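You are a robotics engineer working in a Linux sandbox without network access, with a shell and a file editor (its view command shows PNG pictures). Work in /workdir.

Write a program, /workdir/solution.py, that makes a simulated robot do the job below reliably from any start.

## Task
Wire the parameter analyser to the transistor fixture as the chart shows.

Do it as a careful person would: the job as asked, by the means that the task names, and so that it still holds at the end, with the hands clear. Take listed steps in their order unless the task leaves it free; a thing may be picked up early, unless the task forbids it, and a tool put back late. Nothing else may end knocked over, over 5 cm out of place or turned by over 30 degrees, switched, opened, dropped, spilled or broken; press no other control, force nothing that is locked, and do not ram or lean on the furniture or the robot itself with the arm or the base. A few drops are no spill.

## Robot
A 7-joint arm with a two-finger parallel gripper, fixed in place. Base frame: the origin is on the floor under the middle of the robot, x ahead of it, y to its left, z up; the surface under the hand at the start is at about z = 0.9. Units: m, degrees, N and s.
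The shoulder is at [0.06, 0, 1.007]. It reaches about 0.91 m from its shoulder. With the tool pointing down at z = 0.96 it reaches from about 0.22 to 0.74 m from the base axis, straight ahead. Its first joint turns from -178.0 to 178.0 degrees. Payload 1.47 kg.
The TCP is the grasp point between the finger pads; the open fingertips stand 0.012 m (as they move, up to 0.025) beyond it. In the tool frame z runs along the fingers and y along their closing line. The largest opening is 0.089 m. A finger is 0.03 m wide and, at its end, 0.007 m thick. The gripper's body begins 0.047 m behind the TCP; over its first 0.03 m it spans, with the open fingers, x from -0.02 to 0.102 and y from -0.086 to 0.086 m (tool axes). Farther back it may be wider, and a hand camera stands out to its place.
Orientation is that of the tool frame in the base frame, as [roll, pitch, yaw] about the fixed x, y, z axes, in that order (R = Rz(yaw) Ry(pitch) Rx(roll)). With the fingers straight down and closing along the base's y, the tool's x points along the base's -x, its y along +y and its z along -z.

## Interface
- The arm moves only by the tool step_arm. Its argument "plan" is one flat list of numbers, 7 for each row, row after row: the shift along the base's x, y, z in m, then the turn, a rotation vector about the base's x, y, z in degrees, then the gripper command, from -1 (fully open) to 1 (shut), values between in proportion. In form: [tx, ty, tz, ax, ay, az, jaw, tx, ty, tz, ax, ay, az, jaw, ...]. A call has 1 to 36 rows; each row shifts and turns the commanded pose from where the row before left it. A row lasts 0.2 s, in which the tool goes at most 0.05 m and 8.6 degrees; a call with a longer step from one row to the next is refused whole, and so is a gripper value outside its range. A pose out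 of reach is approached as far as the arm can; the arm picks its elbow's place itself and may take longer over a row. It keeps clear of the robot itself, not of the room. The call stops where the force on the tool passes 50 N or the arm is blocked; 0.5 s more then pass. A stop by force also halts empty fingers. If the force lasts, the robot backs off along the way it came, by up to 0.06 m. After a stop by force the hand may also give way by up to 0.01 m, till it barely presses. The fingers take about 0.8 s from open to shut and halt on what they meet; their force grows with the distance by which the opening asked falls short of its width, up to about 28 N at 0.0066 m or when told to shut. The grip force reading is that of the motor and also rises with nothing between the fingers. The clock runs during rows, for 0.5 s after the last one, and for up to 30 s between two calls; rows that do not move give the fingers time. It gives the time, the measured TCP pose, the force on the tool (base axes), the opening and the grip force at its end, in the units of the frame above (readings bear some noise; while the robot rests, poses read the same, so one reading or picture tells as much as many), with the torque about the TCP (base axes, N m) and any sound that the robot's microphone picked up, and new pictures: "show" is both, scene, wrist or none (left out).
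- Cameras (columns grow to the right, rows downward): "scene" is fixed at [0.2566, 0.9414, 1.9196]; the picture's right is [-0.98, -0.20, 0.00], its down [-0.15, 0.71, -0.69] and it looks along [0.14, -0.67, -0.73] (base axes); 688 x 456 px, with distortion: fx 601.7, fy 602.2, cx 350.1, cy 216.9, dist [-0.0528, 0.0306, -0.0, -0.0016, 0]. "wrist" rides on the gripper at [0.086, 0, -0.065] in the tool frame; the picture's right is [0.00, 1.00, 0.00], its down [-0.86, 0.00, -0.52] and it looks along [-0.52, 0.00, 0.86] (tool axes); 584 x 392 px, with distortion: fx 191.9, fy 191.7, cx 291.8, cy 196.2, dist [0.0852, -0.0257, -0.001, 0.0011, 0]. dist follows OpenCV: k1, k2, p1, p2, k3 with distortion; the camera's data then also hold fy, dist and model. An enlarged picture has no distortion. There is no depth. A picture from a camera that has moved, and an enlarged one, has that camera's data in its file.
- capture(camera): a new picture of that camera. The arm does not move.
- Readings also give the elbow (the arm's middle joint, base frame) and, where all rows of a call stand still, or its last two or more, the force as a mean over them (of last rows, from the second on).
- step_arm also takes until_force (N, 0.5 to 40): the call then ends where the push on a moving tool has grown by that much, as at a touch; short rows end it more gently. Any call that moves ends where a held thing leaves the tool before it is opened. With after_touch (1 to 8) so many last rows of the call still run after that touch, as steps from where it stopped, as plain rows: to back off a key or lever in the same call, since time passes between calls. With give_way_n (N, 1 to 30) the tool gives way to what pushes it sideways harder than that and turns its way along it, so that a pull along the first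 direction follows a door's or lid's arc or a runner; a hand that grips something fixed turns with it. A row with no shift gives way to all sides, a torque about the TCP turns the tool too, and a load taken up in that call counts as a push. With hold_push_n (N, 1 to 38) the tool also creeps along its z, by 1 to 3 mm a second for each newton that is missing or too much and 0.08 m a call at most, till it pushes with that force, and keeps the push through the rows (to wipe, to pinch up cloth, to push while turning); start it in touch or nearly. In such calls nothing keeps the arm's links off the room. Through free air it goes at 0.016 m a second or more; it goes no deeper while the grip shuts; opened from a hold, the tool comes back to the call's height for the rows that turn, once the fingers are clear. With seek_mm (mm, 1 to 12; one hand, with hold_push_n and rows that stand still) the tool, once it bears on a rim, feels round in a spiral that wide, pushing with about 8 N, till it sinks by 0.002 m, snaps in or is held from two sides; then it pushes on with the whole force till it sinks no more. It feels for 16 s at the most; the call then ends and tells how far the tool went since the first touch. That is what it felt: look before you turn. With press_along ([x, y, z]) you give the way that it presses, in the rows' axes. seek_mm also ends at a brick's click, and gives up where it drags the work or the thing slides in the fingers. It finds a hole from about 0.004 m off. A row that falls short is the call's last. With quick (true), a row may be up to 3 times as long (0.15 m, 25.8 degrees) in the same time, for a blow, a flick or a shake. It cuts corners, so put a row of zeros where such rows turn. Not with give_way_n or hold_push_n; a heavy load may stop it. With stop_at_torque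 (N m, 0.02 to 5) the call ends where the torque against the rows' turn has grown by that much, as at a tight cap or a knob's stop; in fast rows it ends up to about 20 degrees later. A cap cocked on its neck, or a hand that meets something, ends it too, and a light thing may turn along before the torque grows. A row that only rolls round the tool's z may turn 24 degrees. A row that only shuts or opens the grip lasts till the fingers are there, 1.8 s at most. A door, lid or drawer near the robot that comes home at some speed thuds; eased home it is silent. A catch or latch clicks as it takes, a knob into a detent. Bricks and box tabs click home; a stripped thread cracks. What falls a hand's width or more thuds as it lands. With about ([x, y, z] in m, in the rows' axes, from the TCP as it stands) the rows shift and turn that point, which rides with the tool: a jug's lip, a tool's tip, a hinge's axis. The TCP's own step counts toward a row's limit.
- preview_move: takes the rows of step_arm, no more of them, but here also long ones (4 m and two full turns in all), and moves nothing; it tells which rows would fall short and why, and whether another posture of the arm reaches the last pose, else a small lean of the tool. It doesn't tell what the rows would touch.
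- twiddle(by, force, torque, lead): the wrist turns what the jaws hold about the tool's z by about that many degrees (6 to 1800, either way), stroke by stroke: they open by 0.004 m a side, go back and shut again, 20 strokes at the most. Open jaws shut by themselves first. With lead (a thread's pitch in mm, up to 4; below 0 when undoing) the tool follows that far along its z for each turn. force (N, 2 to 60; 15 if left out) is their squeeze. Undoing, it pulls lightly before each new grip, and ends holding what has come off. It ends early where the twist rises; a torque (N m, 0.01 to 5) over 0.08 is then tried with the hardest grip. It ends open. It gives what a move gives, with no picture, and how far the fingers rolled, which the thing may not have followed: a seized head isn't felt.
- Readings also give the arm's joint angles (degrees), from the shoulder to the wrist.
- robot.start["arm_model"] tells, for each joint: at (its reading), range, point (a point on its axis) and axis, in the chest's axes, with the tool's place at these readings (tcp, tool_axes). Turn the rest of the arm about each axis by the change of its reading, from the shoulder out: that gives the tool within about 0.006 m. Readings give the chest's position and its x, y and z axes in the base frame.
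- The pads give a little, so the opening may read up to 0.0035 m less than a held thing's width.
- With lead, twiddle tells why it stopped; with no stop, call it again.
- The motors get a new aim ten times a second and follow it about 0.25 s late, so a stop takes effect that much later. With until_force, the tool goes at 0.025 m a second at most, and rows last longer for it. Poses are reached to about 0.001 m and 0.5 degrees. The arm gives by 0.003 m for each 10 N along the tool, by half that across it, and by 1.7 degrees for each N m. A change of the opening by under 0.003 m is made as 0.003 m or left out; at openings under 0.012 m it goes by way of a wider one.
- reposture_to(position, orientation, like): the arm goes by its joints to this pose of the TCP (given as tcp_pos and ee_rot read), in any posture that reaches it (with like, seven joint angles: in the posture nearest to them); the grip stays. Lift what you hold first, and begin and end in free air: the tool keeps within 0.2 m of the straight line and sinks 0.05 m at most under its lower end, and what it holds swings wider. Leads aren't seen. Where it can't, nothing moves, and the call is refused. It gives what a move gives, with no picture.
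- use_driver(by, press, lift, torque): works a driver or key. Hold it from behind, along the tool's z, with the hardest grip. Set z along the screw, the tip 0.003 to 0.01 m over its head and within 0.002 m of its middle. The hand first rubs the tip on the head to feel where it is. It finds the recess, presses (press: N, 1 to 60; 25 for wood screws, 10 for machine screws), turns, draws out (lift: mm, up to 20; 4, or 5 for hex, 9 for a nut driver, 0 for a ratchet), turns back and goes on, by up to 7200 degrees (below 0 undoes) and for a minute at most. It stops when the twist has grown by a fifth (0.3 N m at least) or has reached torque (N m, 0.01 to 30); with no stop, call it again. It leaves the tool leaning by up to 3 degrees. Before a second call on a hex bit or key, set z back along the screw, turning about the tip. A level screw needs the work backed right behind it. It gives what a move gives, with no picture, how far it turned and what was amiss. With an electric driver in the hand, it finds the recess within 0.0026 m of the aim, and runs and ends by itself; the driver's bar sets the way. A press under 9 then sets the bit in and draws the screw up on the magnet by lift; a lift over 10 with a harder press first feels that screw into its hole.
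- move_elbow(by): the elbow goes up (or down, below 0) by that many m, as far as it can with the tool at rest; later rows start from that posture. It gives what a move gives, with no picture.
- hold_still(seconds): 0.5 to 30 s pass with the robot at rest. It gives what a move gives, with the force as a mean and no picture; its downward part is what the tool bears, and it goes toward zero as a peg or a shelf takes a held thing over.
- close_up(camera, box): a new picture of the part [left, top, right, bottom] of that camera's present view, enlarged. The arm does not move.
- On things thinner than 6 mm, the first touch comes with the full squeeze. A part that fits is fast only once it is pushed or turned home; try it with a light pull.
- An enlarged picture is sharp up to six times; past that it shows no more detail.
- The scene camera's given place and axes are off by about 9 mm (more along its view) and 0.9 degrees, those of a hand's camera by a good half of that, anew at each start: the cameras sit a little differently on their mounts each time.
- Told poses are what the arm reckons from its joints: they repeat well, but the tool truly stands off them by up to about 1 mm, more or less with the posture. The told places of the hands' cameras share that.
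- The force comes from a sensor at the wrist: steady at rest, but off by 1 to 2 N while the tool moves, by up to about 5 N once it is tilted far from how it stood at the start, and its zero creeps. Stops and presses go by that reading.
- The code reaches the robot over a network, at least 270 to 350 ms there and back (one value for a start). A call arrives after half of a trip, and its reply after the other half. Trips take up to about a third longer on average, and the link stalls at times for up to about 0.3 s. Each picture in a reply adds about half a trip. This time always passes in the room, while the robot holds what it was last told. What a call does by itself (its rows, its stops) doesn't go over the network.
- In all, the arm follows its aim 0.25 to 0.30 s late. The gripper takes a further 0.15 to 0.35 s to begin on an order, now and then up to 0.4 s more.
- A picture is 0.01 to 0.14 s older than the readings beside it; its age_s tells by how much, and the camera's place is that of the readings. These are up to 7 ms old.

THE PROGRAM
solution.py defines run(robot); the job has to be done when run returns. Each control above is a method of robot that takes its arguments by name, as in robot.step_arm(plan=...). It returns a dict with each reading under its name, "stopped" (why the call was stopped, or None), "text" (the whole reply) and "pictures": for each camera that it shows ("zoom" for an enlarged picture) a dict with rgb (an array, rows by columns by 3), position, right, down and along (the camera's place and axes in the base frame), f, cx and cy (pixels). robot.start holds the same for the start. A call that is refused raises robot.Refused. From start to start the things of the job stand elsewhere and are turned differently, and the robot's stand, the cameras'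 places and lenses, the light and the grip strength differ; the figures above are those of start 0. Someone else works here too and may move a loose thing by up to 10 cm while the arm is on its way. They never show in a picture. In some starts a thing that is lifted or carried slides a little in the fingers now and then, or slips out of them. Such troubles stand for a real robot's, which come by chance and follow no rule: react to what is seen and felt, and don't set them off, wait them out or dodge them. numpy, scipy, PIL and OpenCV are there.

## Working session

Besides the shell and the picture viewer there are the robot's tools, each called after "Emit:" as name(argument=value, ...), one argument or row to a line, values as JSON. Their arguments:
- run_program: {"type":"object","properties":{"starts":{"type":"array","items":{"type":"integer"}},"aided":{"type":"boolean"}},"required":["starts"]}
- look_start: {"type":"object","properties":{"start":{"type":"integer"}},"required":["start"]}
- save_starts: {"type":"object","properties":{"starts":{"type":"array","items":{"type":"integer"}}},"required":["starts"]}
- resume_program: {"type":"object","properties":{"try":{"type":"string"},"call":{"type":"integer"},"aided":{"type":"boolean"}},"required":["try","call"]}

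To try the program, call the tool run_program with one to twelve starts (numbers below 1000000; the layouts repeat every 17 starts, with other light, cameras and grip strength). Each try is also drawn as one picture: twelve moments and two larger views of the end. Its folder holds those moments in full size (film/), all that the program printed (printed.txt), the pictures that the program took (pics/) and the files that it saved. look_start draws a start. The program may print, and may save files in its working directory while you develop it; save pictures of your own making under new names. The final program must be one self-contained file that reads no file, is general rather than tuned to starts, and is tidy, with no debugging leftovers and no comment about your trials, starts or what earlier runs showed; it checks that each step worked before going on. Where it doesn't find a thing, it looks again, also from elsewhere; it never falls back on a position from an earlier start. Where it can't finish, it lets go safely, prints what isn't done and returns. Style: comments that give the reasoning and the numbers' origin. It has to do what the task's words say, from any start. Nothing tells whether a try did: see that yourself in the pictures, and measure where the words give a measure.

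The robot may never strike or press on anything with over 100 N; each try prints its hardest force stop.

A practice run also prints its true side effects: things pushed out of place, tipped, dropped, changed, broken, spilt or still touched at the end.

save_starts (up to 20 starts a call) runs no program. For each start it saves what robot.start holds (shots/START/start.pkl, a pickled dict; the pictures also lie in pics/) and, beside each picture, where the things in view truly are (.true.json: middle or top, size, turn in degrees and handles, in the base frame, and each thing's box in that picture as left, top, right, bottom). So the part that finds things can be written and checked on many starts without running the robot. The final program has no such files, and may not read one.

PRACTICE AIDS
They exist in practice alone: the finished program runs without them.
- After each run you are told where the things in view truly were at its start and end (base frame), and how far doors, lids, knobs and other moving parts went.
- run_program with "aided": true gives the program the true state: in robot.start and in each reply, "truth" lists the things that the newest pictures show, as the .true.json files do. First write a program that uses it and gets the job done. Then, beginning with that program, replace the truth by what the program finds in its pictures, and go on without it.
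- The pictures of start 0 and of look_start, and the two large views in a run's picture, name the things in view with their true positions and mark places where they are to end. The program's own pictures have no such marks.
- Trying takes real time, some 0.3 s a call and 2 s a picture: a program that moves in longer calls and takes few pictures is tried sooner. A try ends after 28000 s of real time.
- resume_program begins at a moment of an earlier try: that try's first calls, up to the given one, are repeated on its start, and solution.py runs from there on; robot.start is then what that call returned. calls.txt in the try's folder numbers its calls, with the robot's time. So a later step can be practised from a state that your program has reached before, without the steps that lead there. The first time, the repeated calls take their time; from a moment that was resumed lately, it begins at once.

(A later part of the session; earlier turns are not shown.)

```bash
cd /workdir && cat src/h_free.py src/j_main.py src/dev.py e_main.py e_nudge.py
```

```text
# ---------------------------------------------------------------- a cord that is caught under a box

# The boxes stand on four low feet, this far in from the corners. A cord that runs behind a front
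# foot can't be drawn out, since its plug is thicker than the gap under the box. So the box is
# tipped on its rear feet and slid back until its front feet have stepped over the cord.
FOOT_INSET = 0.02
FOOT_ASIDE = BOX_HALF_WIDTH - FOOT_INSET
WHEELBASE = BOX_BACK - FOOT_INSET
# Tipped by this many degrees, a box rests on its rear edge too. Then it slides without jerks.
STEP_TILT = 15
# The handle is a plug in the middle socket, held high on its body at this place between the pads.
HANDLE_HEIGHT, HANDLE_PAD = 0.023, np.array([0.0, 0.0, 0.012])
# Lift alone would take about what a seated plug holds, 14 N. So the pads face nearly fore and aft,
# and add a tipping moment by turning ahead of the box by the plug's play in its socket (degrees).
HANDLE_SWING, HANDLE_LEAN, HANDLE_PLAY = 60, 30, 6
# A box of 34 N slides under 20 N; much more means that it has met something.
MOST_DRAG = 30


class Freer(Wirer):
    """Frees a lead that is caught under a box."""

    def plugs_beside(self, box, side):
        """The plugs on the table at this side of a box, best first."""
        self.go_over()
        patch = self.look_down(box.point(-0.03, side * (BOX_HALF_WIDTH + 0.05)), self.azimuth, 0.11)
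        plugs = [plug for colour in COLOURS for plug in find_plugs(patch, colour, 0.001, 0.55)] if patch else []
        log('beside', [(p.colour, box.local(p.centre)[:2], round(p.azimuth, 1), round(p.score, 2)) for p in plugs])
        return sorted(plugs, key=lambda plug: -plug.score)

    def caught_plug(self, box, side):
        """A plug at this side of a box whose cord runs under the box, or None."""
        for plug in self.plugs_beside(box, side):
            if (box.local(plug.centre)[0] > -BOX_FRONT and box.outside(plug.centre) > 0.012
                    and min(box.outside(plug.point(along)) for along in (-0.06, -0.1, -0.14)) < -0.005):
                return plug
        return None

    def track(self, box, shift):
        """Measure a box from the hand that holds it, after that has moved by this much."""
        view = self.arm.look()
        box.pose[:3] += shift
        guess = box.pose.copy()
        # The plug swivels in its socket, so the hand doesn't know how the box has turned.
        for swing in (0, 6, -6, 12, -12):
            box.pose = guess + [0, 0, 0, swing, 0]
            sightings = [seen for seen in sightings_in(view, self.boxes, 0.008) if self.boxes[seen[1]] is box]
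            if len(sightings) > 1:
                adjust(sightings, self.boxes, self.arm.mount, False)
                return
        box.pose = guess
        log('unseen')

    def slide(self, box, side, goal, tilt):
        """Slide a box to a goal pose by the plug in its middle socket, tipped by this much."""
        arm, level = self.arm, box.centre[2]
        back, left = heading(box.azimuth), heading(box.azimuth + 90)
        square = lean(box.azimuth + side * HANDLE_SWING, HANDLE_LEAN)
        across_pads = side * heading(box.azimuth + side * HANDLE_SWING)
        handle = box.centre + UP * HANDLE_HEIGHT

        def arc(angle, height):
            """How tipping moves a point at this height over the sockets."""
            lever = UP * (box.height + height) - back * WHEELBASE
            return turn(left, angle) @ lever - lever

        def hand(point, angle=0.0, lead=0.0):
            """The tool's pose on a handle that would be at this point if the box stood flat."""
            axes = turn(left, angle) @ turn(across_pads, lead) @ square
            return point + arc(angle, HANDLE_HEIGHT) - axes @ HANDLE_PAD, axes

        def held():
            return arm.tcp + arm.tool_axes @ HANDLE_PAD

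        def tipped():
            return np.degrees(max(box.centre[2] - level, 0.0) / WHEELBASE) * (tilt > 0)

        approach = [hand(handle - square[:, 2] * 0.06 + UP * 0.07), hand(handle - square[:, 2] * 0.06)]
        if not self.stage(*approach, hand(handle), hand(goal[:3] + UP * HANDLE_HEIGHT, tilt)):
            raise Trouble(f"the {box.name} is out of reach")
        arm.opening = 0.032
        if not (arm.move(*approach) and arm.move(hand(handle), step=0.005, until_force=6)):
            raise Trouble(f"the way to the {box.name} is blocked")
        zero, arm.heard = arm.force, ""
        arm.grip(0.0)
        last, aim = held(), handle.copy()
        log('handle', arm.width, (arm.force - zero).round(1))
        try:
            if not ANY_HOLD[0] < arm.width < ANY_HOLD[1]:
                raise Trouble(f"the plug in the {box.name} was not gripped")
            if tilt:
                # The arm gives a few millimetres under the load.
                aim += back * 0.003 + UP * 0.002
                arm.move(hand(aim, 0, HANDLE_PLAY), hand(aim, tilt / 2, HANDLE_PLAY), hand(aim, tilt, HANDLE_PLAY / 2), step=0.0015)
            for _ in range(30):
                self.track(box, held() - last)
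                last, load = held(), zero - arm.force
                missing = (goal[:3] - box.centre + arc(tipped(), 0.0)) * [1, 1, 0]
                log('go', 'miss', (missing[:2] * 1000).round(1), 'tipped', round(tipped(), 1), 'hand', round((last - handle)[2] * 1000, 1), 'yaw', round(box.azimuth - goal[3], 1),
                    'load', load.round(1), 'w', arm.width, arm.heard)
                if "pop" in arm.heard or np.linalg.norm(load) > MOST_DRAG:
                    raise Trouble("the plug came out" if "pop" in arm.heard else f"the {box.name} is stuck")
                if tipped() < 0.35 * tilt:
                    raise Trouble(f"the {box.name} did not tip")
                if missing @ back * np.sign((goal[:3] - handle) @ back) < 0.003:
                    return
                if tilt:
                    # On its rear feet the box steers like a trailer that is pushed by its drawbar.
                    steer = -1.5 * WHEELBASE * np.radians(goal[3] - box.azimuth) / max(missing @ back, 0.015)
                    aim += min(missing @ back, 0.006) * (heading(box.azimuth) + heading(box.azimuth + 90) * np.clip(steer, -0.6, 0.6))
                else:
                    aim += missing * min(0.012 / np.linalg.norm(missing), 1)
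                arm.move(hand(aim, tilt, HANDLE_PLAY / 2 * (tilt > 0)), step=0.003)
            raise Trouble(f"the {box.name} did not get there")
        finally:
            # However far the box has come, set it down there and take the strain out of the arm.
            angle = tipped()
            box.pose[:3] -= arc(angle, 0.0)
            aim = held() - arc(angle, HANDLE_HEIGHT)
            arm.move(hand(aim, angle / 2), hand(aim), step=0.002)
            for _ in range(3):
                log('ease', (arm.force - zero).round(1), arm.heard)
                if np.linalg.norm(arm.force - zero) > 4:
                    arm.shift((arm.force - zero) * YIELD)
            arm.grip(0.032)
            arm.move((arm.place - square[:, 2] * 0.06, square), (arm.place - square[:, 2] * 0.06 + UP * 0.08, square))
            self.overlook()
            self.measure(box, box.pose)

    def front_strip(self, box):
        """The table along a box's face, seen from the front, and how far left each of its columns lies."""
        self.go_over()
        self.face(self.on_table(box.point(-BOX_FRONT, 0.0)), self.azimuth, 25, 0.3)
        grid = level_grid(self.on_table(box.point(-BOX_FRONT - 0.05, 0.0)) + UP * 0.002, box.azimuth, 0.05, BOX_HALF_WIDTH + 0.02, 0.0008)
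        view = self.arm.look_at(grid[::len(grid) - 1, ::grid.shape[1] - 1])
        return Patch([view], grid, lambda view, points: box.outside(points) < 0.001), box.local(grid[0])[:, 1]

    def lies_in_front(self, box, colour):
        """Whether this cord is seen to pass in front of a box's left and of its right front foot."""
        patch, across = self.front_strip(box)
        found = (patch.paint(colour) > 0.4).any(axis=0)
        shares = np.array([found[np.abs(across - side * FOOT_ASIDE) < 0.02].mean() for side in (1, -1)])
        log('in front', shares)
        return shares > 0.7

    def pinched_at(self, box, colours):
        """How far left of its middle a box stands on a cord of these colours with its front edge, or None."""
        patch, across = self.front_strip(box)
        within = np.abs(across) < BOX_HALF_WIDTH
        for colour in colours:
            found = patch.paint(colour) > 0.5
            touching = (found & (box.outside(patch.grid) < 0.003)).any(axis=0) & within
            if touching.any(): log('touching', box.name, colour, touching.sum() * patch.cell, across[touching][[0, -1]])
            # A cord that only hangs down the face covers less than this.
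            if touching.sum() * patch.cell > 0.008:
                return across[(touching | ~found.any(axis=0)) & within].mean()
        return None

    def nudge(self, box, aside):
        """Push a box 2 cm back at this place of its face. Pushed high up, its front edge bears less."""
        arm, axes = self.arm, lean(box.azimuth, 30)
        start, end = ((box.point(back - BOX_FRONT, aside) - UP * 0.018 - axes @ (FINGER_CORNER * [-1, 1, 1]), axes)
                      for back in (-0.015, 0.025))
        above = (start[0] + UP * 0.08 - self.ahead * 0.03, axes)
        arm.opening = PLUG_WIDTH
        if not (self.stage(above, start, end) and arm.move(above) and arm.move(start, step=0.01, until_force=4)):
            raise Trouble(f"the face of the {box.name} is out of reach")
        arm.move(end, step=0.003, until_force=MOST_DRAG)
        log('nudged', aside, arm.force, arm.tcp - end[0])
        arm.move(start, above, step=0.02)
        self.overlook()

    def step_over(self, box, side, plug, handle):
        """Step a box back over the cord of this plug and slide it home again; True if the cord is free."""
        home = box.pose.copy()
        # A lead lies nearly straight. Each foot goes so far that its line shows in front of the box.
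        near, far = box.local(np.array([plug.centre, plug.point(-0.3)]))
        line = near[0] + (np.array([FOOT_ASIDE, -FOOT_ASIDE]) - near[1]) * (far[0] - near[0]) / (far[1] - near[1])
        steps = np.clip(line + BOX_FRONT + 0.008, 0.02, 0.09)

        def move_box(steps, tilt):
            goal = home + np.r_[heading(home[3]) * steps.mean(), np.degrees((steps[1] - steps[0]) / (2 * FOOT_ASIDE)), 0]
            log('===== slide', steps, tilt)
            self.wire([handle])
            if handle[2] in box.plugged:
                self.slide(box, side, goal, tilt)

        feet = np.array([FOOT_ASIDE, -FOOT_ASIDE])
        for _ in range(4):
            # A box that stops short may have gone far enough, so the cord decides.
            self.persist(lambda: move_box(steps, STEP_TILT), 1)
            clear = self.lies_in_front(box, plug.colour)
            if clear.all():
                break
            steps = (box.point(0.0, feet) - box.point(0.0, feet, home)) @ heading(home[3]) + np.where(clear, 0.006, 0.018)
        # On the way home the feet push the cord ahead of them; going a little too far leaves it in the open.
        for back in (-0.015, 0.015):
            self.persist(lambda: move_box(np.full(2, back), 0), 3)
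        return clear.all()

    def free_leads(self, ends):
        """Free any lead that runs under a box from its outer side; gives the colours that stay caught."""
        caught = []
        for box, side in zip(self.boxes, (1, -1)):
            plug = self.caught_plug(box, side)
            if plug and not self.step_over(box, side, plug, next(end for end in ends if end[1:] == (box, SOCKETS // 2))):
                caught.append(plug.colour)
        return caught


# ---------------------------------------------------------------- the job

def wire_as_charted(worker):
    """Do the job; gives the connections (colour, box, socket) that are still open."""
    worker.survey()
    chart = read_chart(worker)
    log('CHART', chart)
    ends = [(colour, box, index) for colour, *sockets in chart for box, index in zip(worker.boxes, sockets)]
    on_top = worker.layering()
    caught = worker.free_leads(ends)
    for _ in range(3):
        worker.wire(worker.in_order([end for end in ends if end[0] not in caught], on_top))
        worker.overlook()
        for box in worker.boxes:
            for index in worker.inspect(box):
                del box.plugged[index]
        still_open = [(colour, box, index) for colour, box, index in ends if index not in box.plugged]
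        if all(colour in caught for colour, _, _ in still_open):
            break
    return still_open


def run(robot):
    worker = Freer(Arm(robot))
    try:
        missing = [f"the {colour} lead is not in the {box.name}'s socket {index + 1} from the left"
                   for colour, box, index in wire_as_charted(worker)]
    except (Trouble, robot.Refused) as trouble:
        missing = [f"the wiring is unfinished, because {trouble}"]
    worker.withdraw()
    worker.go_over()
    print("Not done: " + "; ".join(missing) if missing else "All seven leads are wired as the chart shows.")


# ---- dev only
_LOG = open('log.txt', 'w')
def log(*a):
    print(*a, file=_LOG, flush=True)
_CALLS = [0]
class _Proxy:
    def __init__(s, robot): s.r = robot; s.start = robot.start; s.Refused = robot.Refused
    def __getattr__(s, name):
        f = getattr(s.r, name)
        def call(**kw):
            _CALLS[0] += 1
            try: r = f(**kw)
            except s.r.Refused as e:
                log('   .', _CALLS[0], name, 'REFUSED', e); raise
            if 'tcp_pos' in r and name not in ('capture', 'close_up'):
                extra=[l for l in r['text'].split('\n') if l.split(':')[0] not in ('t','tcp_pos','ee_rot','wrist_force','moment','gripper_width','grip_force','joint angles','elbow','chest position','chest axes','mean force') and 'joints allow' not in l and not l.startswith('stopped') and 'picture' not in l]
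                log('   .', _CALLS[0], name[:4], r['t'], r['tcp_pos'], 'F', r['wrist_force'], 'w', r['gripper_width'], 'q', [int(v) for v in r['joint angles']], (r['stopped'] or '')[:60], *extra, '[pic]' if r.get('pictures') else '')
            else: log('   .', _CALLS[0], name, kw.get('camera'))
            return r
        return call
np.set_printoptions(precision=4, suppress=True, linewidth=200)
def scene_zoom(w, point, half=150):
    v = View(w.arm.robot.start['pictures']['scene']); u = v.project(point); H, W = v.rgb.shape[:2]; hv = half * H / W
    x = np.clip(u[0], half, W - half); y = np.clip(u[1], hv, H - hv)
    w.arm.robot.close_up(camera='scene', box=[int(x - half), int(y - hv), int(x + half), int(y + hv)])
import traceback
_run=run
_CAP=2000
class _Stop(BaseException): pass
_send=Arm.send
def _capped(self,rows,**o):
    if self.reply['t']>_CAP: raise _Stop()
    return _send(self,rows,**o)
Arm.send=_capped
def run(robot):
    try: _run(_Proxy(robot))
    except _Stop: print('CAP')
    except Exception: log(traceback.format_exc()); print('EXC')
def run(robot):
    try:
        w=Freer(Arm(_Proxy(robot))); w.survey(); box=w.boxes[0]
        for k in range(3):
            a=w.pinched_at(box,COLOURS); log('pinch',a)
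            if a is None or k==2: break
            w.nudge(box,np.clip(a,-0.11,0.11))
        log('fixture',w.pinched_at(w.boxes[1],COLOURS)); w.overlook(); log('rough')
    except Exception: import traceback; log(traceback.format_exc()); print('EXC')
```

```bash
cd /workdir && cat src/g_wire.py src/d_bench.py
```

```text
# ---------------------------------------------------------------- plugging in

# Where the pin's tip stands in the tool frame after a firm grasp, and how deep it goes when seated.
USUAL_TIP, SEATED_DEPTH = np.array([0.0125, 0.0, 0.0495]), 0.0135
# A plug that runs true clicks home at 10 to 19 N. From about 34 N it slides in the fingers, and the
# bent arm would drive them onto the box; so a plug that resists is gripped anew, not forced.
PUSH_LIMITS = (19, 22, 26)
# The arm yields about half a millimetre for each newton; a little less is safe to correct by.
YIELD = np.array([0.00025, 0.00025, 0.00045])
# Where to try for the hole (mm along the hand and aside). It draws in a pin from 2 mm off.
PROBES = ((0.5, 0), (3.5, 0), (-2.5, 0), (1.5, 2.2), (1.5, -2.2), (6.5, 0), (-5.5, 0), (9.5, 0), (-8.5, 0))


class Wirer(Handler):
    """Takes plugs to their sockets."""

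    def __init__(self, arm):
        super().__init__(arm)
        # Leads that have been held upright for long; their cords keep the bend.
        self.bent = set()

    def routes(self, grasp, box, index, tip=USUAL_TIP):
        """Poses that bring a plug from its grasp to just over a socket: the short way round, then the long."""
        swing = wrap(self.azimuth - grasp.azimuth)
        for way in (1, -1) if swing < 0 else (-1, 1):
            # Twenty degrees off square keep the last joint off its stop.
            axes = lean(box.azimuth + 160 * way, PICK_TILT - 90)
            over = box.socket(index) - axes @ tip
            front = over + UP * 0.07 - heading(box.azimuth) * 0.12
            turning = [grasp.pose(0.12, self.on_table(front - 0.05 * self.ahead), swing + way * angle)
                       for angle in (0, 90) if way * swing > 0]
            yield [grasp.pose(0.04), *turning, (front, axes), (over + UP * 0.07, axes), (over + UP * 0.014, axes)]

    def push(self, zero, limit, top):
        """Push the held plug down step by step; top is the hand's height with the pin on the box's top.
        Gives 'seated', 'stuck' or 'missed'."""
        arm = self.arm
        square = arm.axes
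        arm.shift(-UP * 0.022, step=0.003, until_force=2.5)
        record, rocked = [], False
        for _ in range(18):
            if not rocked and (arm.force - zero)[2] > 13:
                # A pin that is a little askew binds; rocking it round lets it find its line.
                rocked, pivot = True, arm.place + arm.axes @ USUAL_TIP + UP * 0.006
                tilts = [turn(heading(way), 2.0) for way in range(0, 361, 45)] + [np.eye(3)]
                arm.move(*[(pivot + tilt @ (arm.place - pivot), tilt @ arm.axes) for tilt in tilts], step=0.001)
                record.append('R')
            else:
                # The arm bends under the push. Following the side force and undoing the turn keep the pin square.
                bent = Rotation.from_matrix(square @ arm.tool_axes.T).as_rotvec(degrees=True)
                arm.send([np.r_[(arm.force - zero) * YIELD * [1, 1, 0] - UP * 0.0025, 0.8 * bent]])
            force, depth = (arm.force - zero)[2], top - arm.tcp[2]
            record.append(f"{depth * 1000:.1f}:{force:.0f}({np.hypot(*(arm.force - zero)[:2]):.0f})")
            # In its socket the pin goes 4 mm deep at once, and 8 mm by about 10 N.
            missed = force > (8 if depth < 0.0025 else 15) and depth < 0.006
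            if "snap" in arm.heard or missed or force > limit or depth > SEATED_DEPTH + 0.006 or arm.width < SQUARE_HOLD[0]:
                break
        # Take the strain out of the arm, short of pulling at the plug.
        for _ in range(2):
            arm.move((arm.place + (arm.force - zero - UP * 2) * YIELD, square), step=0.01)
        result = "seated" if "snap" in arm.heard else "missed" if missed else "stuck"
        log('push', result, *record)
        return result

    def seat(self, tip, box, index):
        """Get the plug that is held over a socket into it: 'seated', or what went wrong."""
        arm, axes, back = self.arm, self.arm.axes, heading(box.azimuth)
        # Between the pads the plug can be out of place only along the hand.
        along = np.cross(axes[:, 1], UP)
        along *= np.sign(along @ back)
        aside = np.cross(UP, along)
        zero, arm.heard = arm.force, ""

        def pin_at(offset, height):
            return box.socket(index) + offset + UP * height - axes @ tip, axes

        def lift(height):
            self.carry((np.r_[arm.place[:2], pin_at(0.0, height)[0][2]], axes), step=0.005)

        def go_exactly(pose):
            self.carry(pose, step=0.01)
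            arm.take_reading(arm.look())
            arm.move(pose, step=0.005)

        # A touch on the top tells how far the pin reaches; a plug that has slid far is taken anew.
        self.carry(pin_at(back * 0.018, 0.009))
        arm.move(pin_at(back * 0.018, -0.008), step=0.002, until_force=3)
        longer = (arm.tcp - pin_at(back * 0.018, 0.0)[0])[2]
        log('touch', round(longer * 1000, 1))
        if not -0.005 < longer < 0.007:
            return "it sits badly in the fingers"
        tip = tip - UP @ axes * longer
        for sweep in (0.0, -0.04, 0.022):
            if sweep:
                # A cord across the socket keeps the plug from seating; the pin brushes it aside.
                lift(0.01)
                self.carry(*[pin_at(-back * np.sign(sweep) * 0.018, height) for height in (0.01, 0.0015)], step=0.005)
                self.carry(pin_at(back * sweep, 0.0015), step=0.005, until_force=3)
                log('swept', sweep)
            for ahead, left in PROBES:
                lift(0.006)
                go_exactly(pin_at((ahead * along + left * aside) / 1000, 0.006))
                result = self.push(zero, PUSH_LIMITS[0], pin_at(0.0, 0.0)[0][2])
                if result != "missed":
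                    break
            for limit in PUSH_LIMITS[1:]:
                if result == "stuck" and arm.width > SQUARE_HOLD[0]:
                    # Let go, the plug stands up straight in its socket, about 10 mm deep.
                    arm.grip(0.021)
                    tip = USUAL_TIP
                    go_exactly(pin_at(0.0, -0.0095))
                    arm.grip(0.0)
                    result = self.push(zero, limit, pin_at(0.0, 0.0)[0][2])
            if result != "stuck":
                break
        return result

    def way_in(self, pose):
        """The poses by which the open hand comes to a plug that stands in a socket."""
        place, axes = pose
        return [(place - axes[:, 2] * 0.11 + UP * 0.09, axes), (place - axes[:, 2] * 0.05, axes)]

    def insert(self, grasp, route, tip, box, index):
        """Seat the held plug in its socket and leave it there; if it won't go, lay it back."""
        arm, passed, result = self.arm, [], None
        for pose in route:
            if not self.draw(pose):
                result = "its lead is caught"
            elif arm.width > SQUARE_HOLD[1]:
                result = "it is skew in the fingers"
            if result:
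                break
            passed.append(pose)
        else:
            result = self.seat(tip, box, index)
            if result == "seated":
                arm.grip(0.024)
                arm.move(*self.way_in((arm.place, route[-1][1]))[::-1])
                return
            self.carry((np.r_[arm.place[:2], route[-2][0][2]], route[-2][1]), step=0.01)
        for pose in passed[:len(route) - 1][::-1]:
            self.draw(pose)
        if result == "its lead is caught":
            self.peel(grasp)
        self.lay_down(grasp, grasp.point)
        raise Trouble(f"the plug did not go into the {box.name}: {result}")

    def unplug(self, box, index):
        """Pull a plug out again and draw its lead across the bench, away from where the other plug was lost."""
        arm, (analyser, fixture) = self.arm, self.boxes
        side = 1 if fixture.outside(self.lost_at) < analyser.outside(self.lost_at) else -1
        grasp = Grasp(self.on_table((analyser if side > 0 else fixture).point(-0.27, side * 0.19)), self.azimuth + 90 * side)
        for _, *route in self.routes(grasp, box, index):
            seated = (route[-1][0] - UP * (0.014 + SEATED_DEPTH), route[-1][1])
            if self.stage(*self.way_in(seated), seated, *route[::-1], grasp.pose(0.3), grasp.pose()):
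                break
        else:
            raise Trouble(f"the plug in the {box.name} is out of reach")
        arm.opening = 0.024
        if arm.move(*self.way_in(seated)) and arm.move(seated, step=0.005, until_force=6):
            arm.grip(0.0)
        if not ANY_HOLD[0] < arm.width < SQUARE_HOLD[1]:
            raise Trouble(f"the plug in the {box.name} was not gripped")
        self.bent.add(box.plugged.pop(index))
        self.carry(route[-1], step=0.003)
        log('unplugged', arm.heard, arm.force)
        for pose in (*route[-2::-1], grasp.pose(0.3)):
            self.draw(pose)
        self.lay_down(grasp, grasp.point)

    def connect(self, colour, box, index):
        """One attempt to get one of this lead's plugs into a socket, or at least nearer to that."""
        def foreseen(plug):
            grasp = next(self.plug_grasps(plug, True))
            return [grasp.pose(), *next(self.routes(grasp, box, index))]

        plug = self.locate(colour, 1 if box is self.boxes[0] else -1, foreseen)
        if not plug:
            if not self.haul(colour):
                if not self.seated_ends(colour):
                    raise Trouble(f"the {colour} lead was not found")
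                self.unplug(*self.seated_ends(colour)[0])
            return
        ready = not (self.is_tucked(plug) or self.tries(plug.centre) % 4)
        grasps = list(filter(self.promising, self.plug_grasps(plug, True))) if ready else []
        for way, grasp in product((0, 1), grasps):
            if self.can_go(grasp.pose(0.07), grasp.pose(), *list(self.routes(grasp, box, index))[way]):
                break
        else:
            return self.relocate(plug)
        view = self.take(grasp, SQUARE_HOLD, colour in self.bent)
        tip = grasp.point + PIN_TIP * heading(grasp.azimuth) + UP * PLUG_WIDTH / 2
        tip = (tip - view.tcp) @ view.tool_axes * [1, 0, 1]
        log('tip', tip * 1000, 'way', way)
        self.bent.add(colour)
        self.insert(grasp, list(self.routes(grasp, box, index, tip))[way], tip, box, index)
        self.bent.remove(colour)
        box.plugged[index] = colour

    def wire(self, ends):
        """Make these connections (colour, box, socket) lead by lead; one that keeps resisting is left open."""
        for colour in dict.fromkeys(end[0] for end in ends):
            for attempt in range(14):
                still_open = [end for end in ends if end[0] == colour and end[2] not in end[1].plugged]
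                if still_open:
                    end = still_open[attempt // 7 % len(still_open)]
                    log('=====', colour, end[1].name, end[2])
                    self.persist(lambda: self.connect(*end), 1)

    def lying_plugs(self):
        """From a new map: the places of each colour's plugs on the bench."""
        self.overlook()
        bench = self.map.on_bench(0.0)
        return {colour: [plug.centre for plug in self.mapped_plugs(colour) if self.map.at(bench, plug.centre) > 0.5][:2]
                for colour in COLOURS}

    def layering(self):
        """For each lead, those that lie on top of it."""
        plugs = self.lying_plugs()
        # From nearer to the robot the fingers hide no cord. Eight close-ups show the crossings sharply.
        place, axes = self.high_pose(self.azimuth)
        self.arm.move((place - 0.12 * self.ahead, axes))
        middle = self.on_table(np.mean([box.point(-BOX_FRONT, 0.0) for box in self.boxes], axis=0))
        views = [self.arm.look_at([middle - self.ahead * (front + a) + self.left * (left + b) for a in (0, 0.19) for b in (0, 0.26)])
                 for front in (0.0, 0.18) for left in (-0.5, -0.25, 0.0, 0.25)]
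        on_top = cords_on_top(Patch(views, self.map.grid, self.hidden), plugs)
        log('on top', {k: v for k, v in on_top.items() if v}, 'unseen', [k for k, v in plugs.items() if len(v) < 2])
        return on_top

    def in_order(self, ends, on_top):
        """The connections lead by lead. Leads go from the boxes outward, so that no loose one gets
        buried; but each waits for those on top of it, which it would carry onto the boxes."""
        plugs = {colour: np.array(places or [np.zeros(3)]) for colour, places in self.lying_plugs().items()}
        order, met = [], set()

        def queue(colour):
            if colour not in met:
                met.add(colour)
                for upper in on_top[colour]:
                    queue(upper)
                order.append(colour)

        for colour in sorted(COLOURS, key=lambda colour: (not self.seated_ends(colour), self.in_front(plugs[colour]).mean())):
            queue(colour)
        log('order', order)
        # Of a lead's two ends, that one goes first which drags the other plug the least.
        return sorted(ends, key=lambda end: (order.index(end[0]), np.linalg.norm(plugs[end[0]] - end[1].socket(end[2]), axis=1).max()))

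    def inspect(self, box):
        """The sockets that have lost their plug; cords may hide one, so look from three sides."""
        empty = set()
        self.go_over()
        for aside in (0.0, 0.1, -0.1):
            self.arm.move(camera_pose(box.point(-0.22, aside) + UP * 0.24, box.azimuth, 28))
            view = self.arm.look_at(box.corners())
            # A bare socket matches by over 0.9, and one with a plug in it by under 0.8.
            empty |= {index for index in box.plugged if spot_socket(view, box.socket(index), 0.002)[1] > 0.85}
            log('stands', box.name, [round(spot_socket(view, box.socket(index), 0.002)[1], 2) for index in range(SOCKETS)])
        return empty


# ---------------------------------------------------------------- the bench

NOMINAL_TABLE = 0.9
# The hand camera sees the whole bench from here: distance from the base axis, height over the table.
OVERVIEW_REACH, OVERVIEW_HEIGHT = 0.42, 0.46
# The elbow-up posture with a straight wrist, apart from the first joint.
EASY_POSTURE = [-30, 0, 100, 0, 80, 0]
# A plug in its socket, with the first bend of its cord.
STANDING_HEIGHT = 0.05


class Bench:
    """What is known of the work place."""

    def __init__(self, arm):
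        self.arm = arm
        self.chain = Chain(arm.robot.start)
        self.table = NOMINAL_TABLE
        self.azimuth = 0.0
        self.boxes = []

    @property
    def ahead(self):
        return heading(self.azimuth)

    @property
    def left(self):
        return heading(self.azimuth + 90)

    def high_pose(self, azimuth, aside=0.0):
        place = self.ahead * OVERVIEW_REACH + self.left * aside + UP * (self.table + OVERVIEW_HEIGHT)
        return camera_pose(place, azimuth, 0)

    def go_over(self):
        """Take the hand to where it overlooks the bench."""
        pose = self.high_pose(self.azimuth)
        if not self.arm.reposture(*pose, [self.azimuth, *EASY_POSTURE]):
            self.arm.move(pose)

    def face(self, point, azimuth, tilt, distance):
        """Aim the hand camera at a point."""
        self.arm.move(camera_pose(point - distance * lean(azimuth, tilt)[:, 2], azimuth, tilt))

    def hidden(self, view, points):
        """Which of these points the view can't see for the fingers or the boxes."""
        solids = [view.tcp + block_points(block, 1.0) @ view.tool_axes.T
                  for block in hand_blocks(self.arm.width)[:11]]
        if points[0, 0, 2] < self.table + 0.03:
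            solids += [np.vstack([box.corners(), box.corners() - UP * box.height]) for box in self.boxes]
            solids += [box.socket(index) + block_points((-0.009, 0.009, -0.009, 0.009, 0, STANDING_HEIGHT), 1.0)
                       for box in self.boxes for index in box.plugged]
        # Outlines are drawn in an ideal camera, where edges stay straight.
        size, focal = 1400, 350.0

        def ideal(places):
            local = (places - view.place) @ view.axes
            return local[..., :2] / np.maximum(local[..., 2:], 0.005) * focal + size / 2

        cover = np.zeros((size, size), np.uint8)
        for solid in solids:
            cv2.fillConvexPoly(cover, cv2.convexHull(np.int32(np.rint(ideal(solid)))), 1)
        pixels = np.float32(ideal(points))
        return cv2.remap(cv2.dilate(cover, np.ones((3, 3))), pixels[..., 0], pixels[..., 1], cv2.INTER_NEAREST) > 0

    def survey(self):
        """Find the boxes, then fit them and the camera's mount to views from several sides."""
        arm = self.arm
        # Shut fingers hide the least.
        arm.grip(0.012)
        for self.azimuth in (0, 45, -45, 90, -90, 20, -20):
            self.go_over()
            view = arm.look()
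            self.boxes = boxes_in(view, self.table)
            if self.boxes:
                break
        else:
            raise Trouble("the analyser and the fixture were not found")
        self.azimuth = azimuth_of(sum(heading(box.azimuth) for box in self.boxes))
        sightings = sightings_in(view, self.boxes, 0.005)
        analyser, fixture = self.boxes
        portraits = []
        # Turning the hand about two different axes tells the camera's offset from the boxes' places.
        for box, swing, tilt in ((analyser, 0, 0), (analyser, 70, 20), (analyser, 150, -55),
                                 (fixture, 0, 0), (fixture, -70, 20), (fixture, -150, -55)):
            self.face(box.point(-0.02 if tilt else -0.04, 0.0), self.azimuth + swing, tilt, 0.26)
            view = arm.look_at(box.corners() if tilt == 0 else box.socket([-0.7, SOCKETS - 0.3]))
            sightings += sightings_in(view, self.boxes, 0.010)
            arm.mount = adjust(sightings, self.boxes, arm.mount, True)
            if tilt == 0:
                portraits.append(view.picture)
            elif tilt < 0:
                self.go_over()
        for box, picture in zip(self.boxes, portraits):
            box.portrait = View(picture, arm.mount).sample(box.top_grid(box.pose, 0.0, PORTRAIT_CELL))[0]
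        # The sockets' discs stand half a millimetre proud of the tops.
        self.table = min(box.centre[2] - box.height for box in self.boxes) - 0.0005
        log('mount', arm.mount.tolist()); log('boxes', [x.pose.tolist() for x in self.boxes], 'table', self.table, 'az', self.azimuth)

    def follow_boxes(self, view):
        """Boxes are loose. Measure anew any that this view shows out of place; True if there was one."""
        moved = False
        for box in self.boxes:
            pose, score = box.match(view, 0.002, 0.006, [-1, 0, 1])
            if score > 0.4 and np.linalg.norm(pose[:2] - box.pose[:2]) < 0.0015 and abs(pose[3] - box.pose[3]) < 0.7:
                continue
            far_pose, far_score = box.match(view, 0.003, 0.12, np.arange(-36, 37, 3))
            self.measure(box, far_pose if far_score > score + 0.05 else pose)
            moved = True
        return moved

    def measure(self, box, guess):
        """Measure a box from close above, where it stands within 1 cm and 3 degrees of the guess."""
        known, box.pose = box.pose, guess
        self.face(box.point(-0.04, 0.0), self.azimuth, 0, 0.28)
        view = self.arm.look_at(box.corners())
        box.pose, score = box.match(view, 0.001, 0.01, np.arange(-3, 3.1, 0.5))
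        if score < 0.45:
            box.pose = known
            raise Trouble(f"the {box.name} was not found again")
        adjust(sightings_in(view, self.boxes, 0.005), self.boxes, self.arm.mount, False)
        log('measured', box.name, box.pose, score)
```

```bash
cd /workdir && cat src/e_plugs.py src/c_boxes.py
```

```text
# ---------------------------------------------------------------- finding plugs

# A plug along its pin, from its middle: the relief's end, the body's two ends, the pin's tip.
RELIEF_END, BODY_REAR, BODY_FRONT, PIN_TIP = -0.026, -0.0155, 0.0135, 0.028
PLUG_WIDTH, CORD_WIDTH = 0.013, 0.0036
# Hues (degrees) of the insulation, with the grey table as white, and how far each may stray.
HUES = {"red": (2, 13), "orange": (25, 13), "yellow": (52, 16), "green": (137, 35), "blue": (212, 25)}
COLOURS = (*HUES, "black", "white")


class Plug:
    """A plug that lies flat: its middle, the azimuth of its pin, and how well it matched."""

    def __init__(self, colour, centre, azimuth, score):
        self.colour, self.centre, self.azimuth, self.score = colour, centre, azimuth, score

    def point(self, along):
        return self.centre + along * heading(self.azimuth)

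    def top(self):
        """Points of its upper side, for keeping the fingers off it."""
        across = heading(self.azimuth + 90) * PLUG_WIDTH / 2
        body = [self.point(along) + side * across for along in np.linspace(BODY_REAR, BODY_FRONT, 7) for side in (-1, 0, 1)]
        ends = [self.point(along) for along in (RELIEF_END, -0.021, 0.02, PIN_TIP)]
        return np.vstack([np.array(body) + UP * PLUG_WIDTH / 2, np.array(ends) + UP * 0.003])


def hue_and_chroma(tone):
    """These two stay as they are under a white highlight."""
    x = tone[..., 0] - (tone[..., 1] + tone[..., 2]) / 2
    y = (tone[..., 1] - tone[..., 2]) * np.sqrt(3) / 2
    return np.degrees(np.arctan2(y, x)), np.hypot(x, y)


def ramp(values, zero_at, one_at):
    return np.clip((values - zero_at) / (one_at - zero_at), 0, 1)


class Patch:
    """A level patch as seen from above, pieced from views; tone is the colour over the table's."""

    def __init__(self, views, grid, hidden):
        self.grid = grid
        self.cell = float(np.linalg.norm(grid[0, 1] - grid[0, 0]))
        self.azimuth = azimuth_of(grid[0, 0] - grid[1, 0])
        self.tone = np.ones(grid.shape, np.float32)
        self.seen = np.zeros(grid.shape[:2], bool)
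        for view in views:
            colours, seen = view.sample(grid)
            seen &= ~hidden(view, grid)
            if seen.sum() > 100:
                # Each picture has its own exposure. The table is most of its lighter half.
                light = colours[seen & (colours.sum(-1) >= np.median(colours[seen].sum(-1)))]
                self.tone[seen] = colours[seen] / np.percentile(light, 30, axis=0)
                self.seen |= seen
        # The table's own shading and glare: a median over 5 cm, more than any plug covers.
        coarse = cv2.resize(self.tone, None, fx=self.cell / 0.004, fy=self.cell / 0.004, interpolation=cv2.INTER_AREA)
        coarse = cv2.medianBlur(np.uint8(np.clip(coarse * 150, 0, 255)), 13)
        self.ground = cv2.resize(np.float32(coarse) / 150, grid.shape[1::-1], interpolation=cv2.INTER_LINEAR)

    def on_bench(self, margin):
        """The cells that keep this far from the floor, which is warmer in colour than the table,
        and from large dark things. Patches under 6 cm across are leads."""
        light = self.ground.mean(-1)
        other = (self.ground[..., 0] - self.ground[..., 2] > 0.07 * light) | (light < 0.6)
        other = ndimage.minimum_filter(other, 2 * int(0.03 / self.cell) + 1)
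        return ~ndimage.maximum_filter(other, 2 * int((0.03 + margin) / self.cell) + 1)

    def cells(self, points):
        """The rows and the columns of these points."""
        return np.array([(self.grid[0, 0] - points) @ heading(self.azimuth + way) / self.cell for way in (0, 90)])

    def at(self, values, points):
        """The values of a map over this patch at these points."""
        return ndimage.map_coordinates(np.float32(values), self.cells(points).reshape(2, -1), order=1,
                                       mode="nearest").reshape(np.shape(points)[:-1])

    def paint(self, colour):
        """How much each cell has this colour: 1 on a lead, 0 on the table."""
        tone = cv2.GaussianBlur(self.tone, (0, 0), max(0.0005 / self.cell, 0.5))
        hue, chroma = hue_and_chroma(tone)
        saturation = chroma / tone.max(-1).clip(0.45)
        grey = ramp(saturation, 0.3, 0.18)
        if colour in HUES:
            middle, spread = HUES[colour]
            amount = ramp(np.abs(wrap(hue - middle)), spread, 0.6 * spread) * ramp(saturation, 0.15, 0.38)
        elif colour == "black":
            # Black gives 0.3 of the table's light and a shadow 0.6; from afar, blur lightens a cord.
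            dark = 0.55 if self.cell > 0.001 else 0.38
            amount = grey * ramp(tone.mean(-1) / self.ground.mean(-1).clip(0.6), dark + 0.23, dark)
        else:
            # White is only a seventh lighter than the table and a little warmer; the shadow
            # round it counts against the surroundings and so helps.
            step = tone - self.ground
            amount = grey * np.clip((step.mean(-1) + step[..., 0] - step[..., 2] - 0.04) / 0.18, -0.1, 1)
        return np.float32(amount * self.seen)

    def anything(self):
        """How much each cell is covered by a lead of whatever colour."""
        return np.max([self.paint(colour) for colour in COLOURS], axis=0)

    def foreign(self, colour):
        """The points that are covered by leads of other colours."""
        own = ndimage.maximum_filter(self.paint(colour) > 0.2, 2 * int(0.001 / self.cell) + 1)
        return self.grid[(self.anything() > 0.7) & ~own]

    def shows_pin(self, plug):
        """Whether a thin line stands out ahead of a plug; shadows and glare have none."""
        profile = self.at(self.tone.mean(-1), level_grid(plug.point(0.021), plug.azimuth, 0.005, 0.007, 0.0005)).mean(0)
        return np.abs(2 * profile[8:-8] - profile[5:-11] - profile[11:-5]).max() > 0.1


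def plug_filter(cell, angle, blur):
    """Weights that sum to about 1 on a plug's paint; angle is the pin's, from the patch's top."""
    reach = int(0.044 / cell)
    down, right = cell * np.mgrid[-reach:reach + 1, -reach:reach + 1]
    c, s = np.cos(np.radians(angle)), np.sin(np.radians(angle))
    along, aside = -down * c - right * s, np.abs(down * s - right * c)
    half = PLUG_WIDTH / 2

    def zone(rear, front, inner, outer):
        inside = np.minimum(np.minimum(along - rear, front - along), np.minimum(aside - inner, outer - aside))
        weights = np.clip(inside / cell + 0.5, 0, 1)
        return weights / weights.sum()

    body = zone(BODY_REAR, BODY_FRONT, -1, half) * 0.75
    # The relief and the cord share the body's colour and the pin doesn't: that tells the ends apart.
    cord = zone(RELIEF_END - 0.012, BODY_REAR, -1, 0.0025) * 0.25
    flanks = zone(BODY_REAR, BODY_FRONT, half + blur, half + blur + 0.004) * 0.7
    nose = zone(BODY_FRONT + blur, BODY_FRONT + blur + 0.008, -1, half) * 0.25
    shoulders = zone(BODY_REAR - blur - 0.008, BODY_REAR - blur, 0.0045, half + 0.003) * 0.2
    return np.float32(body + cord - flanks - nose - shoulders)


def find_plugs(patch, colour, blur, least=0.42):
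    """The plugs of this colour in a patch, best first. blur is the doubt about their outline."""
    paint = patch.paint(colour)
    best, angles = np.full(paint.shape, -1.0), np.zeros(paint.shape)
    for angle in range(0, 360, 10):
        score = cv2.filter2D(paint, -1, plug_filter(patch.cell, angle, blur), borderType=cv2.BORDER_CONSTANT)
        angles[score > best] = angle
        best = np.maximum(best, score)
    # A real plug lies on the light table, unlike a key of the keyboard.
    best *= ramp(patch.ground.mean(-1), 0.5, 0.65)
    # It also has a cord, unlike a stripe of floor tape. Gaps where other cords cross are bridged.
    pieces, _ = ndimage.label(ndimage.maximum_filter(paint > 0.3, 2 * int(0.003 / patch.cell) + 1), np.ones((3, 3)))
    tops = np.argwhere((best == ndimage.maximum_filter(best, int(0.025 / patch.cell))) & (best > least))
    plugs = []
    margin, slack = int(0.044 / patch.cell), int(np.ceil(0.003 / patch.cell))
    padded = np.pad(paint, margin + slack)
    for row, column in tops:
        window = padded[row:row + 2 * (margin + slack) + 1, column:column + 2 * (margin + slack) + 1]
        fits = [(peak(cv2.matchTemplate(window, plug_filter(patch.cell, angle, blur), cv2.TM_CCORR)), angle)
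                for angle in angles[row, column] + np.arange(-9, 9.1, 1.5)]
        (down, right, _), angle = max(fits, key=lambda fit: fit[0][2])
        centre = grid_point(patch.grid, row + down - slack, column + right - slack)
        extent = np.linalg.norm(patch.grid[pieces == pieces[row, column]] - centre, axis=1).max()
        score = best[row, column] * (1.0 if extent > 0.05 else 0.8)
        plugs.append(Plug(colour, centre, wrap(patch.azimuth + angle), float(score)))
    return sorted(plugs, key=lambda plug: -plug.score)


def find_cord(patch, colour):
    """Points on the middle line of this colour's cord where it runs fairly straight, and its azimuths."""
    paint = patch.paint(colour)
    half_width = cv2.distanceTransform(np.uint8(paint > 0.45), cv2.DIST_L2, 5) * patch.cell
    smooth = cv2.GaussianBlur(paint, (0, 0), 0.001 / patch.cell)
    # Squared, the gradients on a cord's two flanks agree; their mean gives its direction.
    square = (cv2.Sobel(smooth, -1, 1, 0) + 1j * cv2.Sobel(smooth, -1, 0, 1)) ** 2
    mean = ndimage.gaussian_filter(square, 0.006 / patch.cell)
    straight = np.abs(mean) > 0.8 * ndimage.gaussian_filter(np.abs(square), 0.006 / patch.cell)
    widest = ndimage.maximum_filter(half_width, 2 * int(0.003 / patch.cell) + 1)
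    middle = straight & (half_width > 0.001) & (half_width > widest - 0.5 * patch.cell) & (widest < 0.0032)
    # Short pieces are glints or grain.
    pieces, count = ndimage.label(ndimage.maximum_filter(middle, 2 * int(0.003 / patch.cell) + 1), np.ones((3, 3)))
    spans = [0.0] + [np.hypot(a.stop - a.start, b.stop - b.start) * patch.cell for a, b in ndimage.find_objects(pieces)]
    middle &= np.array(spans)[pieces] > 0.03
    return patch.grid[middle], patch.azimuth - np.degrees(np.angle(mean[middle])) / 2


def trace_cord(patch, colour, ends):
    """The row in which a cord passes each column of a patch, and nan beyond its two ends.
    It is the path between the ends that gathers the most paint, so it bridges crossings."""
    paint = patch.paint(colour)
    (row, first), (last_row, last) = sorted(np.rint(patch.cells(np.array(ends)).T).astype(int), key=lambda cell: cell[1])
    total, steps = -np.abs(np.arange(len(paint)) - row), []
    for column in range(first + 1, last + 1):
        options = np.array([np.roll(total, step) - 0.05 * step * step for step in range(-2, 3)])
        steps.append(options.argmax(0) - 2)
        total = options.max(0) + paint[:, column]
    rows = np.full(paint.shape[1], np.nan)
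    rows[last] = last_row
    for column in range(last, first, -1):
        rows[column - 1] = (rows[column] - steps.pop()[int(rows[column])]) % len(paint)
    return rows


def cords_on_top(patch, ends):
    """For each colour, the colours that lie across it: a crossing has the upper cord's colour."""
    rows = {colour: trace_cord(patch, colour, pair) for colour, pair in ends.items() if len(pair) == 2}

    def tone(colours, where):
        return np.median([patch.tone[np.int32(rows[colour][where]), where] for colour in colours], axis=(0, 1))

    on_top = {colour: [] for colour in ends}
    for pair in combinations(rows, 2):
        gap = rows[pair[0]] - rows[pair[1]]
        if (gap < -1).any() and (gap > 1).any() and (np.abs(gap) <= 1).any():
            crossing = tone(pair, np.abs(gap) <= 1)
            upper, lower = sorted(pair, key=lambda colour: np.linalg.norm(tone([colour], rows[colour] >= 0) - crossing))
            on_top[lower].append(upper)
    return on_top


# ---------------------------------------------------------------- the two boxes

# Sizes of the apparatus, measured from pictures: seven sockets in a row on each box's top.
SOCKETS = 7
PITCH = 0.038
SOCKET_RADIUS = 0.0083
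BOX_HALF_WIDTH, BOX_FRONT, BOX_BACK = 0.148, 0.049, 0.098
ANALYSER_HEIGHT, FIXTURE_HEIGHT = 0.070, 0.055
PORTRAIT_CELL = 0.0005


class Box:
    """pose: the middle socket's x, y, z, the azimuth of the box's back, and the row's slope."""

    def __init__(self, name, height, pose):
        self.name, self.height, self.pose = name, height, np.array(pose, float)
        self.portrait = None
        self.plugged = {}

    @property
    def centre(self):
        return self.pose[:3]

    @property
    def azimuth(self):
        return self.pose[3]

    def point(self, back, left, pose=None):
        """A point of the top, given from the middle socket."""
        pose = self.pose if pose is None else pose
        back, left = np.asarray(back)[..., None], np.asarray(left)[..., None]
        return pose[:3] + back * heading(pose[3]) + left * (heading(pose[3] + 90) + pose[4] * UP)

    def socket(self, index, pose=None):
        """Sockets count from the left as the robot sees them."""
        return self.point(0.0, (SOCKETS // 2 - np.asarray(index)) * PITCH, pose)

    def local(self, points):
        """Back, left and height over the top."""
        axes = np.column_stack([heading(self.azimuth), heading(self.azimuth + 90), UP])
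        return (points - self.centre) @ axes

    def outside(self, points):
        """Level distance from the box's outline, below 0 within it."""
        local = self.local(points)
        along = np.maximum(local[..., 0] - BOX_BACK, -BOX_FRONT - local[..., 0])
        across = np.abs(local[..., 1]) - BOX_HALF_WIDTH
        return np.where((along > 0) & (across > 0), np.hypot(along, across), np.maximum(along, across))

    def corners(self):
        return self.point(np.array([-BOX_FRONT, -BOX_FRONT, BOX_BACK, BOX_BACK]),
                          np.array([1, -1, -1, 1]) * BOX_HALF_WIDTH)

    def grey(self, colours):
        """The lettering is black on the analyser and white on the fixture; coloured leads fade from this."""
        return colours.max(-1) if self.name == "analyser" else colours.min(-1)

    def top_grid(self, pose, margin, cell):
        """The top without its rounded edge, in whole cells of all the sizes in use, plus a margin."""
        return level_grid(self.point(0.024, 0.0, pose), pose[3], 0.072 + margin, 0.144 + margin, cell)

    def match(self, view, cell, reach, turns):
        """The pose, within reach and these turns, at which a view best shows the portrait's lettering."""
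        def lettering(colours):
            grey = self.grey(colours)
            return cv2.GaussianBlur(grey, (0, 0), 0.7) - cv2.GaussianBlur(grey, (0, 0), 0.008 / cell)

        size = self.top_grid(self.pose, 0.0, cell).shape[1::-1]
        template = lettering(cv2.resize(self.portrait, size, interpolation=cv2.INTER_AREA))
        # Only the lettering's own places count, so that plugs and cords on the top do little harm.
        mask = ndimage.maximum_filter(np.abs(template) > 0.4 * np.abs(template).max(), int(0.006 / cell) + 1)
        fits = []
        for angle in turns:
            grid = self.top_grid(self.pose + [0, 0, 0, angle, 0], reach, cell)
            row, column, score = peak(correlate(lettering(view.sample(grid)[0]), template, mask))
            fits.append((*grid_point(grid, row + size[1] // 2, column + size[0] // 2), self.azimuth + angle, score))
        fits = np.array(fits)
        best, _, score = peak(fits[:, 4:])
        x, y, z, azimuth = (np.interp(best, np.arange(len(fits)), fits[:, k]) for k in range(4))
        return np.r_[[x, y, z] - 0.024 * heading(azimuth), azimuth, self.pose[4]], score


def socket_scores(colours, cell):
    """How much each cell of a level patch looks like the middle of a socket's dark disc."""
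    reach = int(round(1.5 * SOCKET_RADIUS / cell))
    radius = cell * np.hypot(*np.mgrid[-reach:reach + 1, -reach:reach + 1])
    template = np.clip((radius - SOCKET_RADIUS) / max(cell, 0.0005), -1, 1)
    # The middle is left out: the hole's bright rim lies there.
    mask = (radius > 0.5 * SOCKET_RADIUS) & (radius < 1.5 * SOCKET_RADIUS)
    return np.pad(correlate(colours.max(-1), template, mask), reach)


def spot_socket(view, guess, reach):
    """The socket within reach of the guess, on the level of the guess, and how well it matches."""
    half = reach + 1.5 * SOCKET_RADIUS
    grid = level_grid(guess, 0, half, half, 0.0004)
    colours, seen = view.sample(grid)
    if not seen.all():
        return guess, 0.0
    row, column, score = peak(socket_scores(colours, 0.0004))
    return grid_point(grid, row, column), score


def find_socket_rows(view, level):
    """Rows of seven evenly spaced discs: (end to end sockets, mean colour of the top) each."""
    cell = 0.0012
    grid = level_grid(np.r_[view.place[:2], level], 0, 0.55, 0.55, cell)
    colours, seen = view.sample(grid)
    score = socket_scores(colours, cell) * seen
    spots = np.argwhere((score == ndimage.maximum_filter(score, 11)) & (score > 0.55))
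    lenient = ndimage.maximum_filter(score, 3)
    found = []
    for first in spots:
        span = np.linalg.norm(spots - first, axis=1) * cell / (PITCH * (SOCKETS - 1))
        for last in spots[np.abs(span - 1) < 0.12]:
            cells = np.rint(np.linspace(first, last, SOCKETS)).astype(int)
            scores = np.sort(lenient[tuple(cells.T)])
            # Glare or a cord may spoil one socket of the row.
            if scores[1] > 0.5:
                found.append((scores.mean(), cells))
    rows = []
    for _, cells in sorted(found, key=lambda item: -item[0]):
        points = grid[tuple(cells.T)]
        if all(np.linalg.norm(points[3] - other[3]) > 5 * PITCH for other, _ in rows):
            between = (cells[1:] + cells[:-1]) // 2
            rows.append((points, np.median(colours[tuple(between.T)], axis=0)))
    return rows[:2]


def boxes_in(view, table):
    """The analyser and the fixture as one picture from above places them, or None."""
    rows = find_socket_rows(view, table + (ANALYSER_HEIGHT + FIXTURE_HEIGHT) / 2)
    if len(rows) < 2:
        return None
    # The fixture is the blue box, the analyser the pale one.
    rows.sort(key=lambda row: row[1][2] / row[1].sum())
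    boxes = []
    for (points, _), name, height in zip(rows, ("analyser", "fixture"), (ANALYSER_HEIGHT, FIXTURE_HEIGHT)):
        along = points[-1] - points[0]
        # The known length of the row gives its distance from the camera.
        centre = view.place + (points.mean(0) - view.place) * PITCH * (SOCKETS - 1) / np.linalg.norm(along)
        back = np.cross(UP, along)
        boxes.append(Box(name, height, [*centre, azimuth_of(back * np.sign(back @ centre)), 0.0]))
    return boxes


def sightings_in(view, boxes, reach):
    """(picture, box number, socket number, pixel) of the bare sockets that a view shows well."""
    found = []
    for number, box in enumerate(boxes):
        for index in range(SOCKETS):
            point, score = spot_socket(view, box.socket(index), reach)
            if score > 0.8:
                found.append((view.picture, number, index, view.project(point)))
    return found


def adjust(sightings, boxes, mount, free_mount):
    """Fit the boxes' poses, and the camera's mount if asked, to the sightings; gives the mount."""
    groups = {}
    for picture, number, index, pixel in sightings:
        groups.setdefault((id(picture), number), (picture, number, []))[2].append((index, *pixel))
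    groups = [(picture, number, np.array(rows)) for picture, number, rows in groups.values()]
    start = np.r_[mount, boxes[0].pose, boxes[1].pose]
    # Loose priors, so that whatever the sightings leave open stays as it was. The mount is told
    # to about 5 mm and half a degree.
    spread = np.r_[np.repeat([0.005, 0.01], 3) * (1 if free_mount else 1e-4), [0.1, 0.1, 0.01, 20, 0.02] * 2]

    def errors(change):
        values = start + change * spread
        parts = [change]
        for picture, number, rows in groups:
            view = View(picture, values[:6])
            points = boxes[number].socket(rows[:, 0], values[6 + 5 * number:11 + 5 * number])
            # In units of a milliradian, which is about what a sighting is good to.
            parts.append(((view.project(points) - rows[:, 1:]) / view.focal * 1000).ravel())
        return np.concatenate(parts)

    values = start + least_squares(errors, np.zeros(16), loss="soft_l1", f_scale=2.0).x * spread
    boxes[0].pose, boxes[1].pose = values[6:11], values[11:16]
    return values[:6]
```

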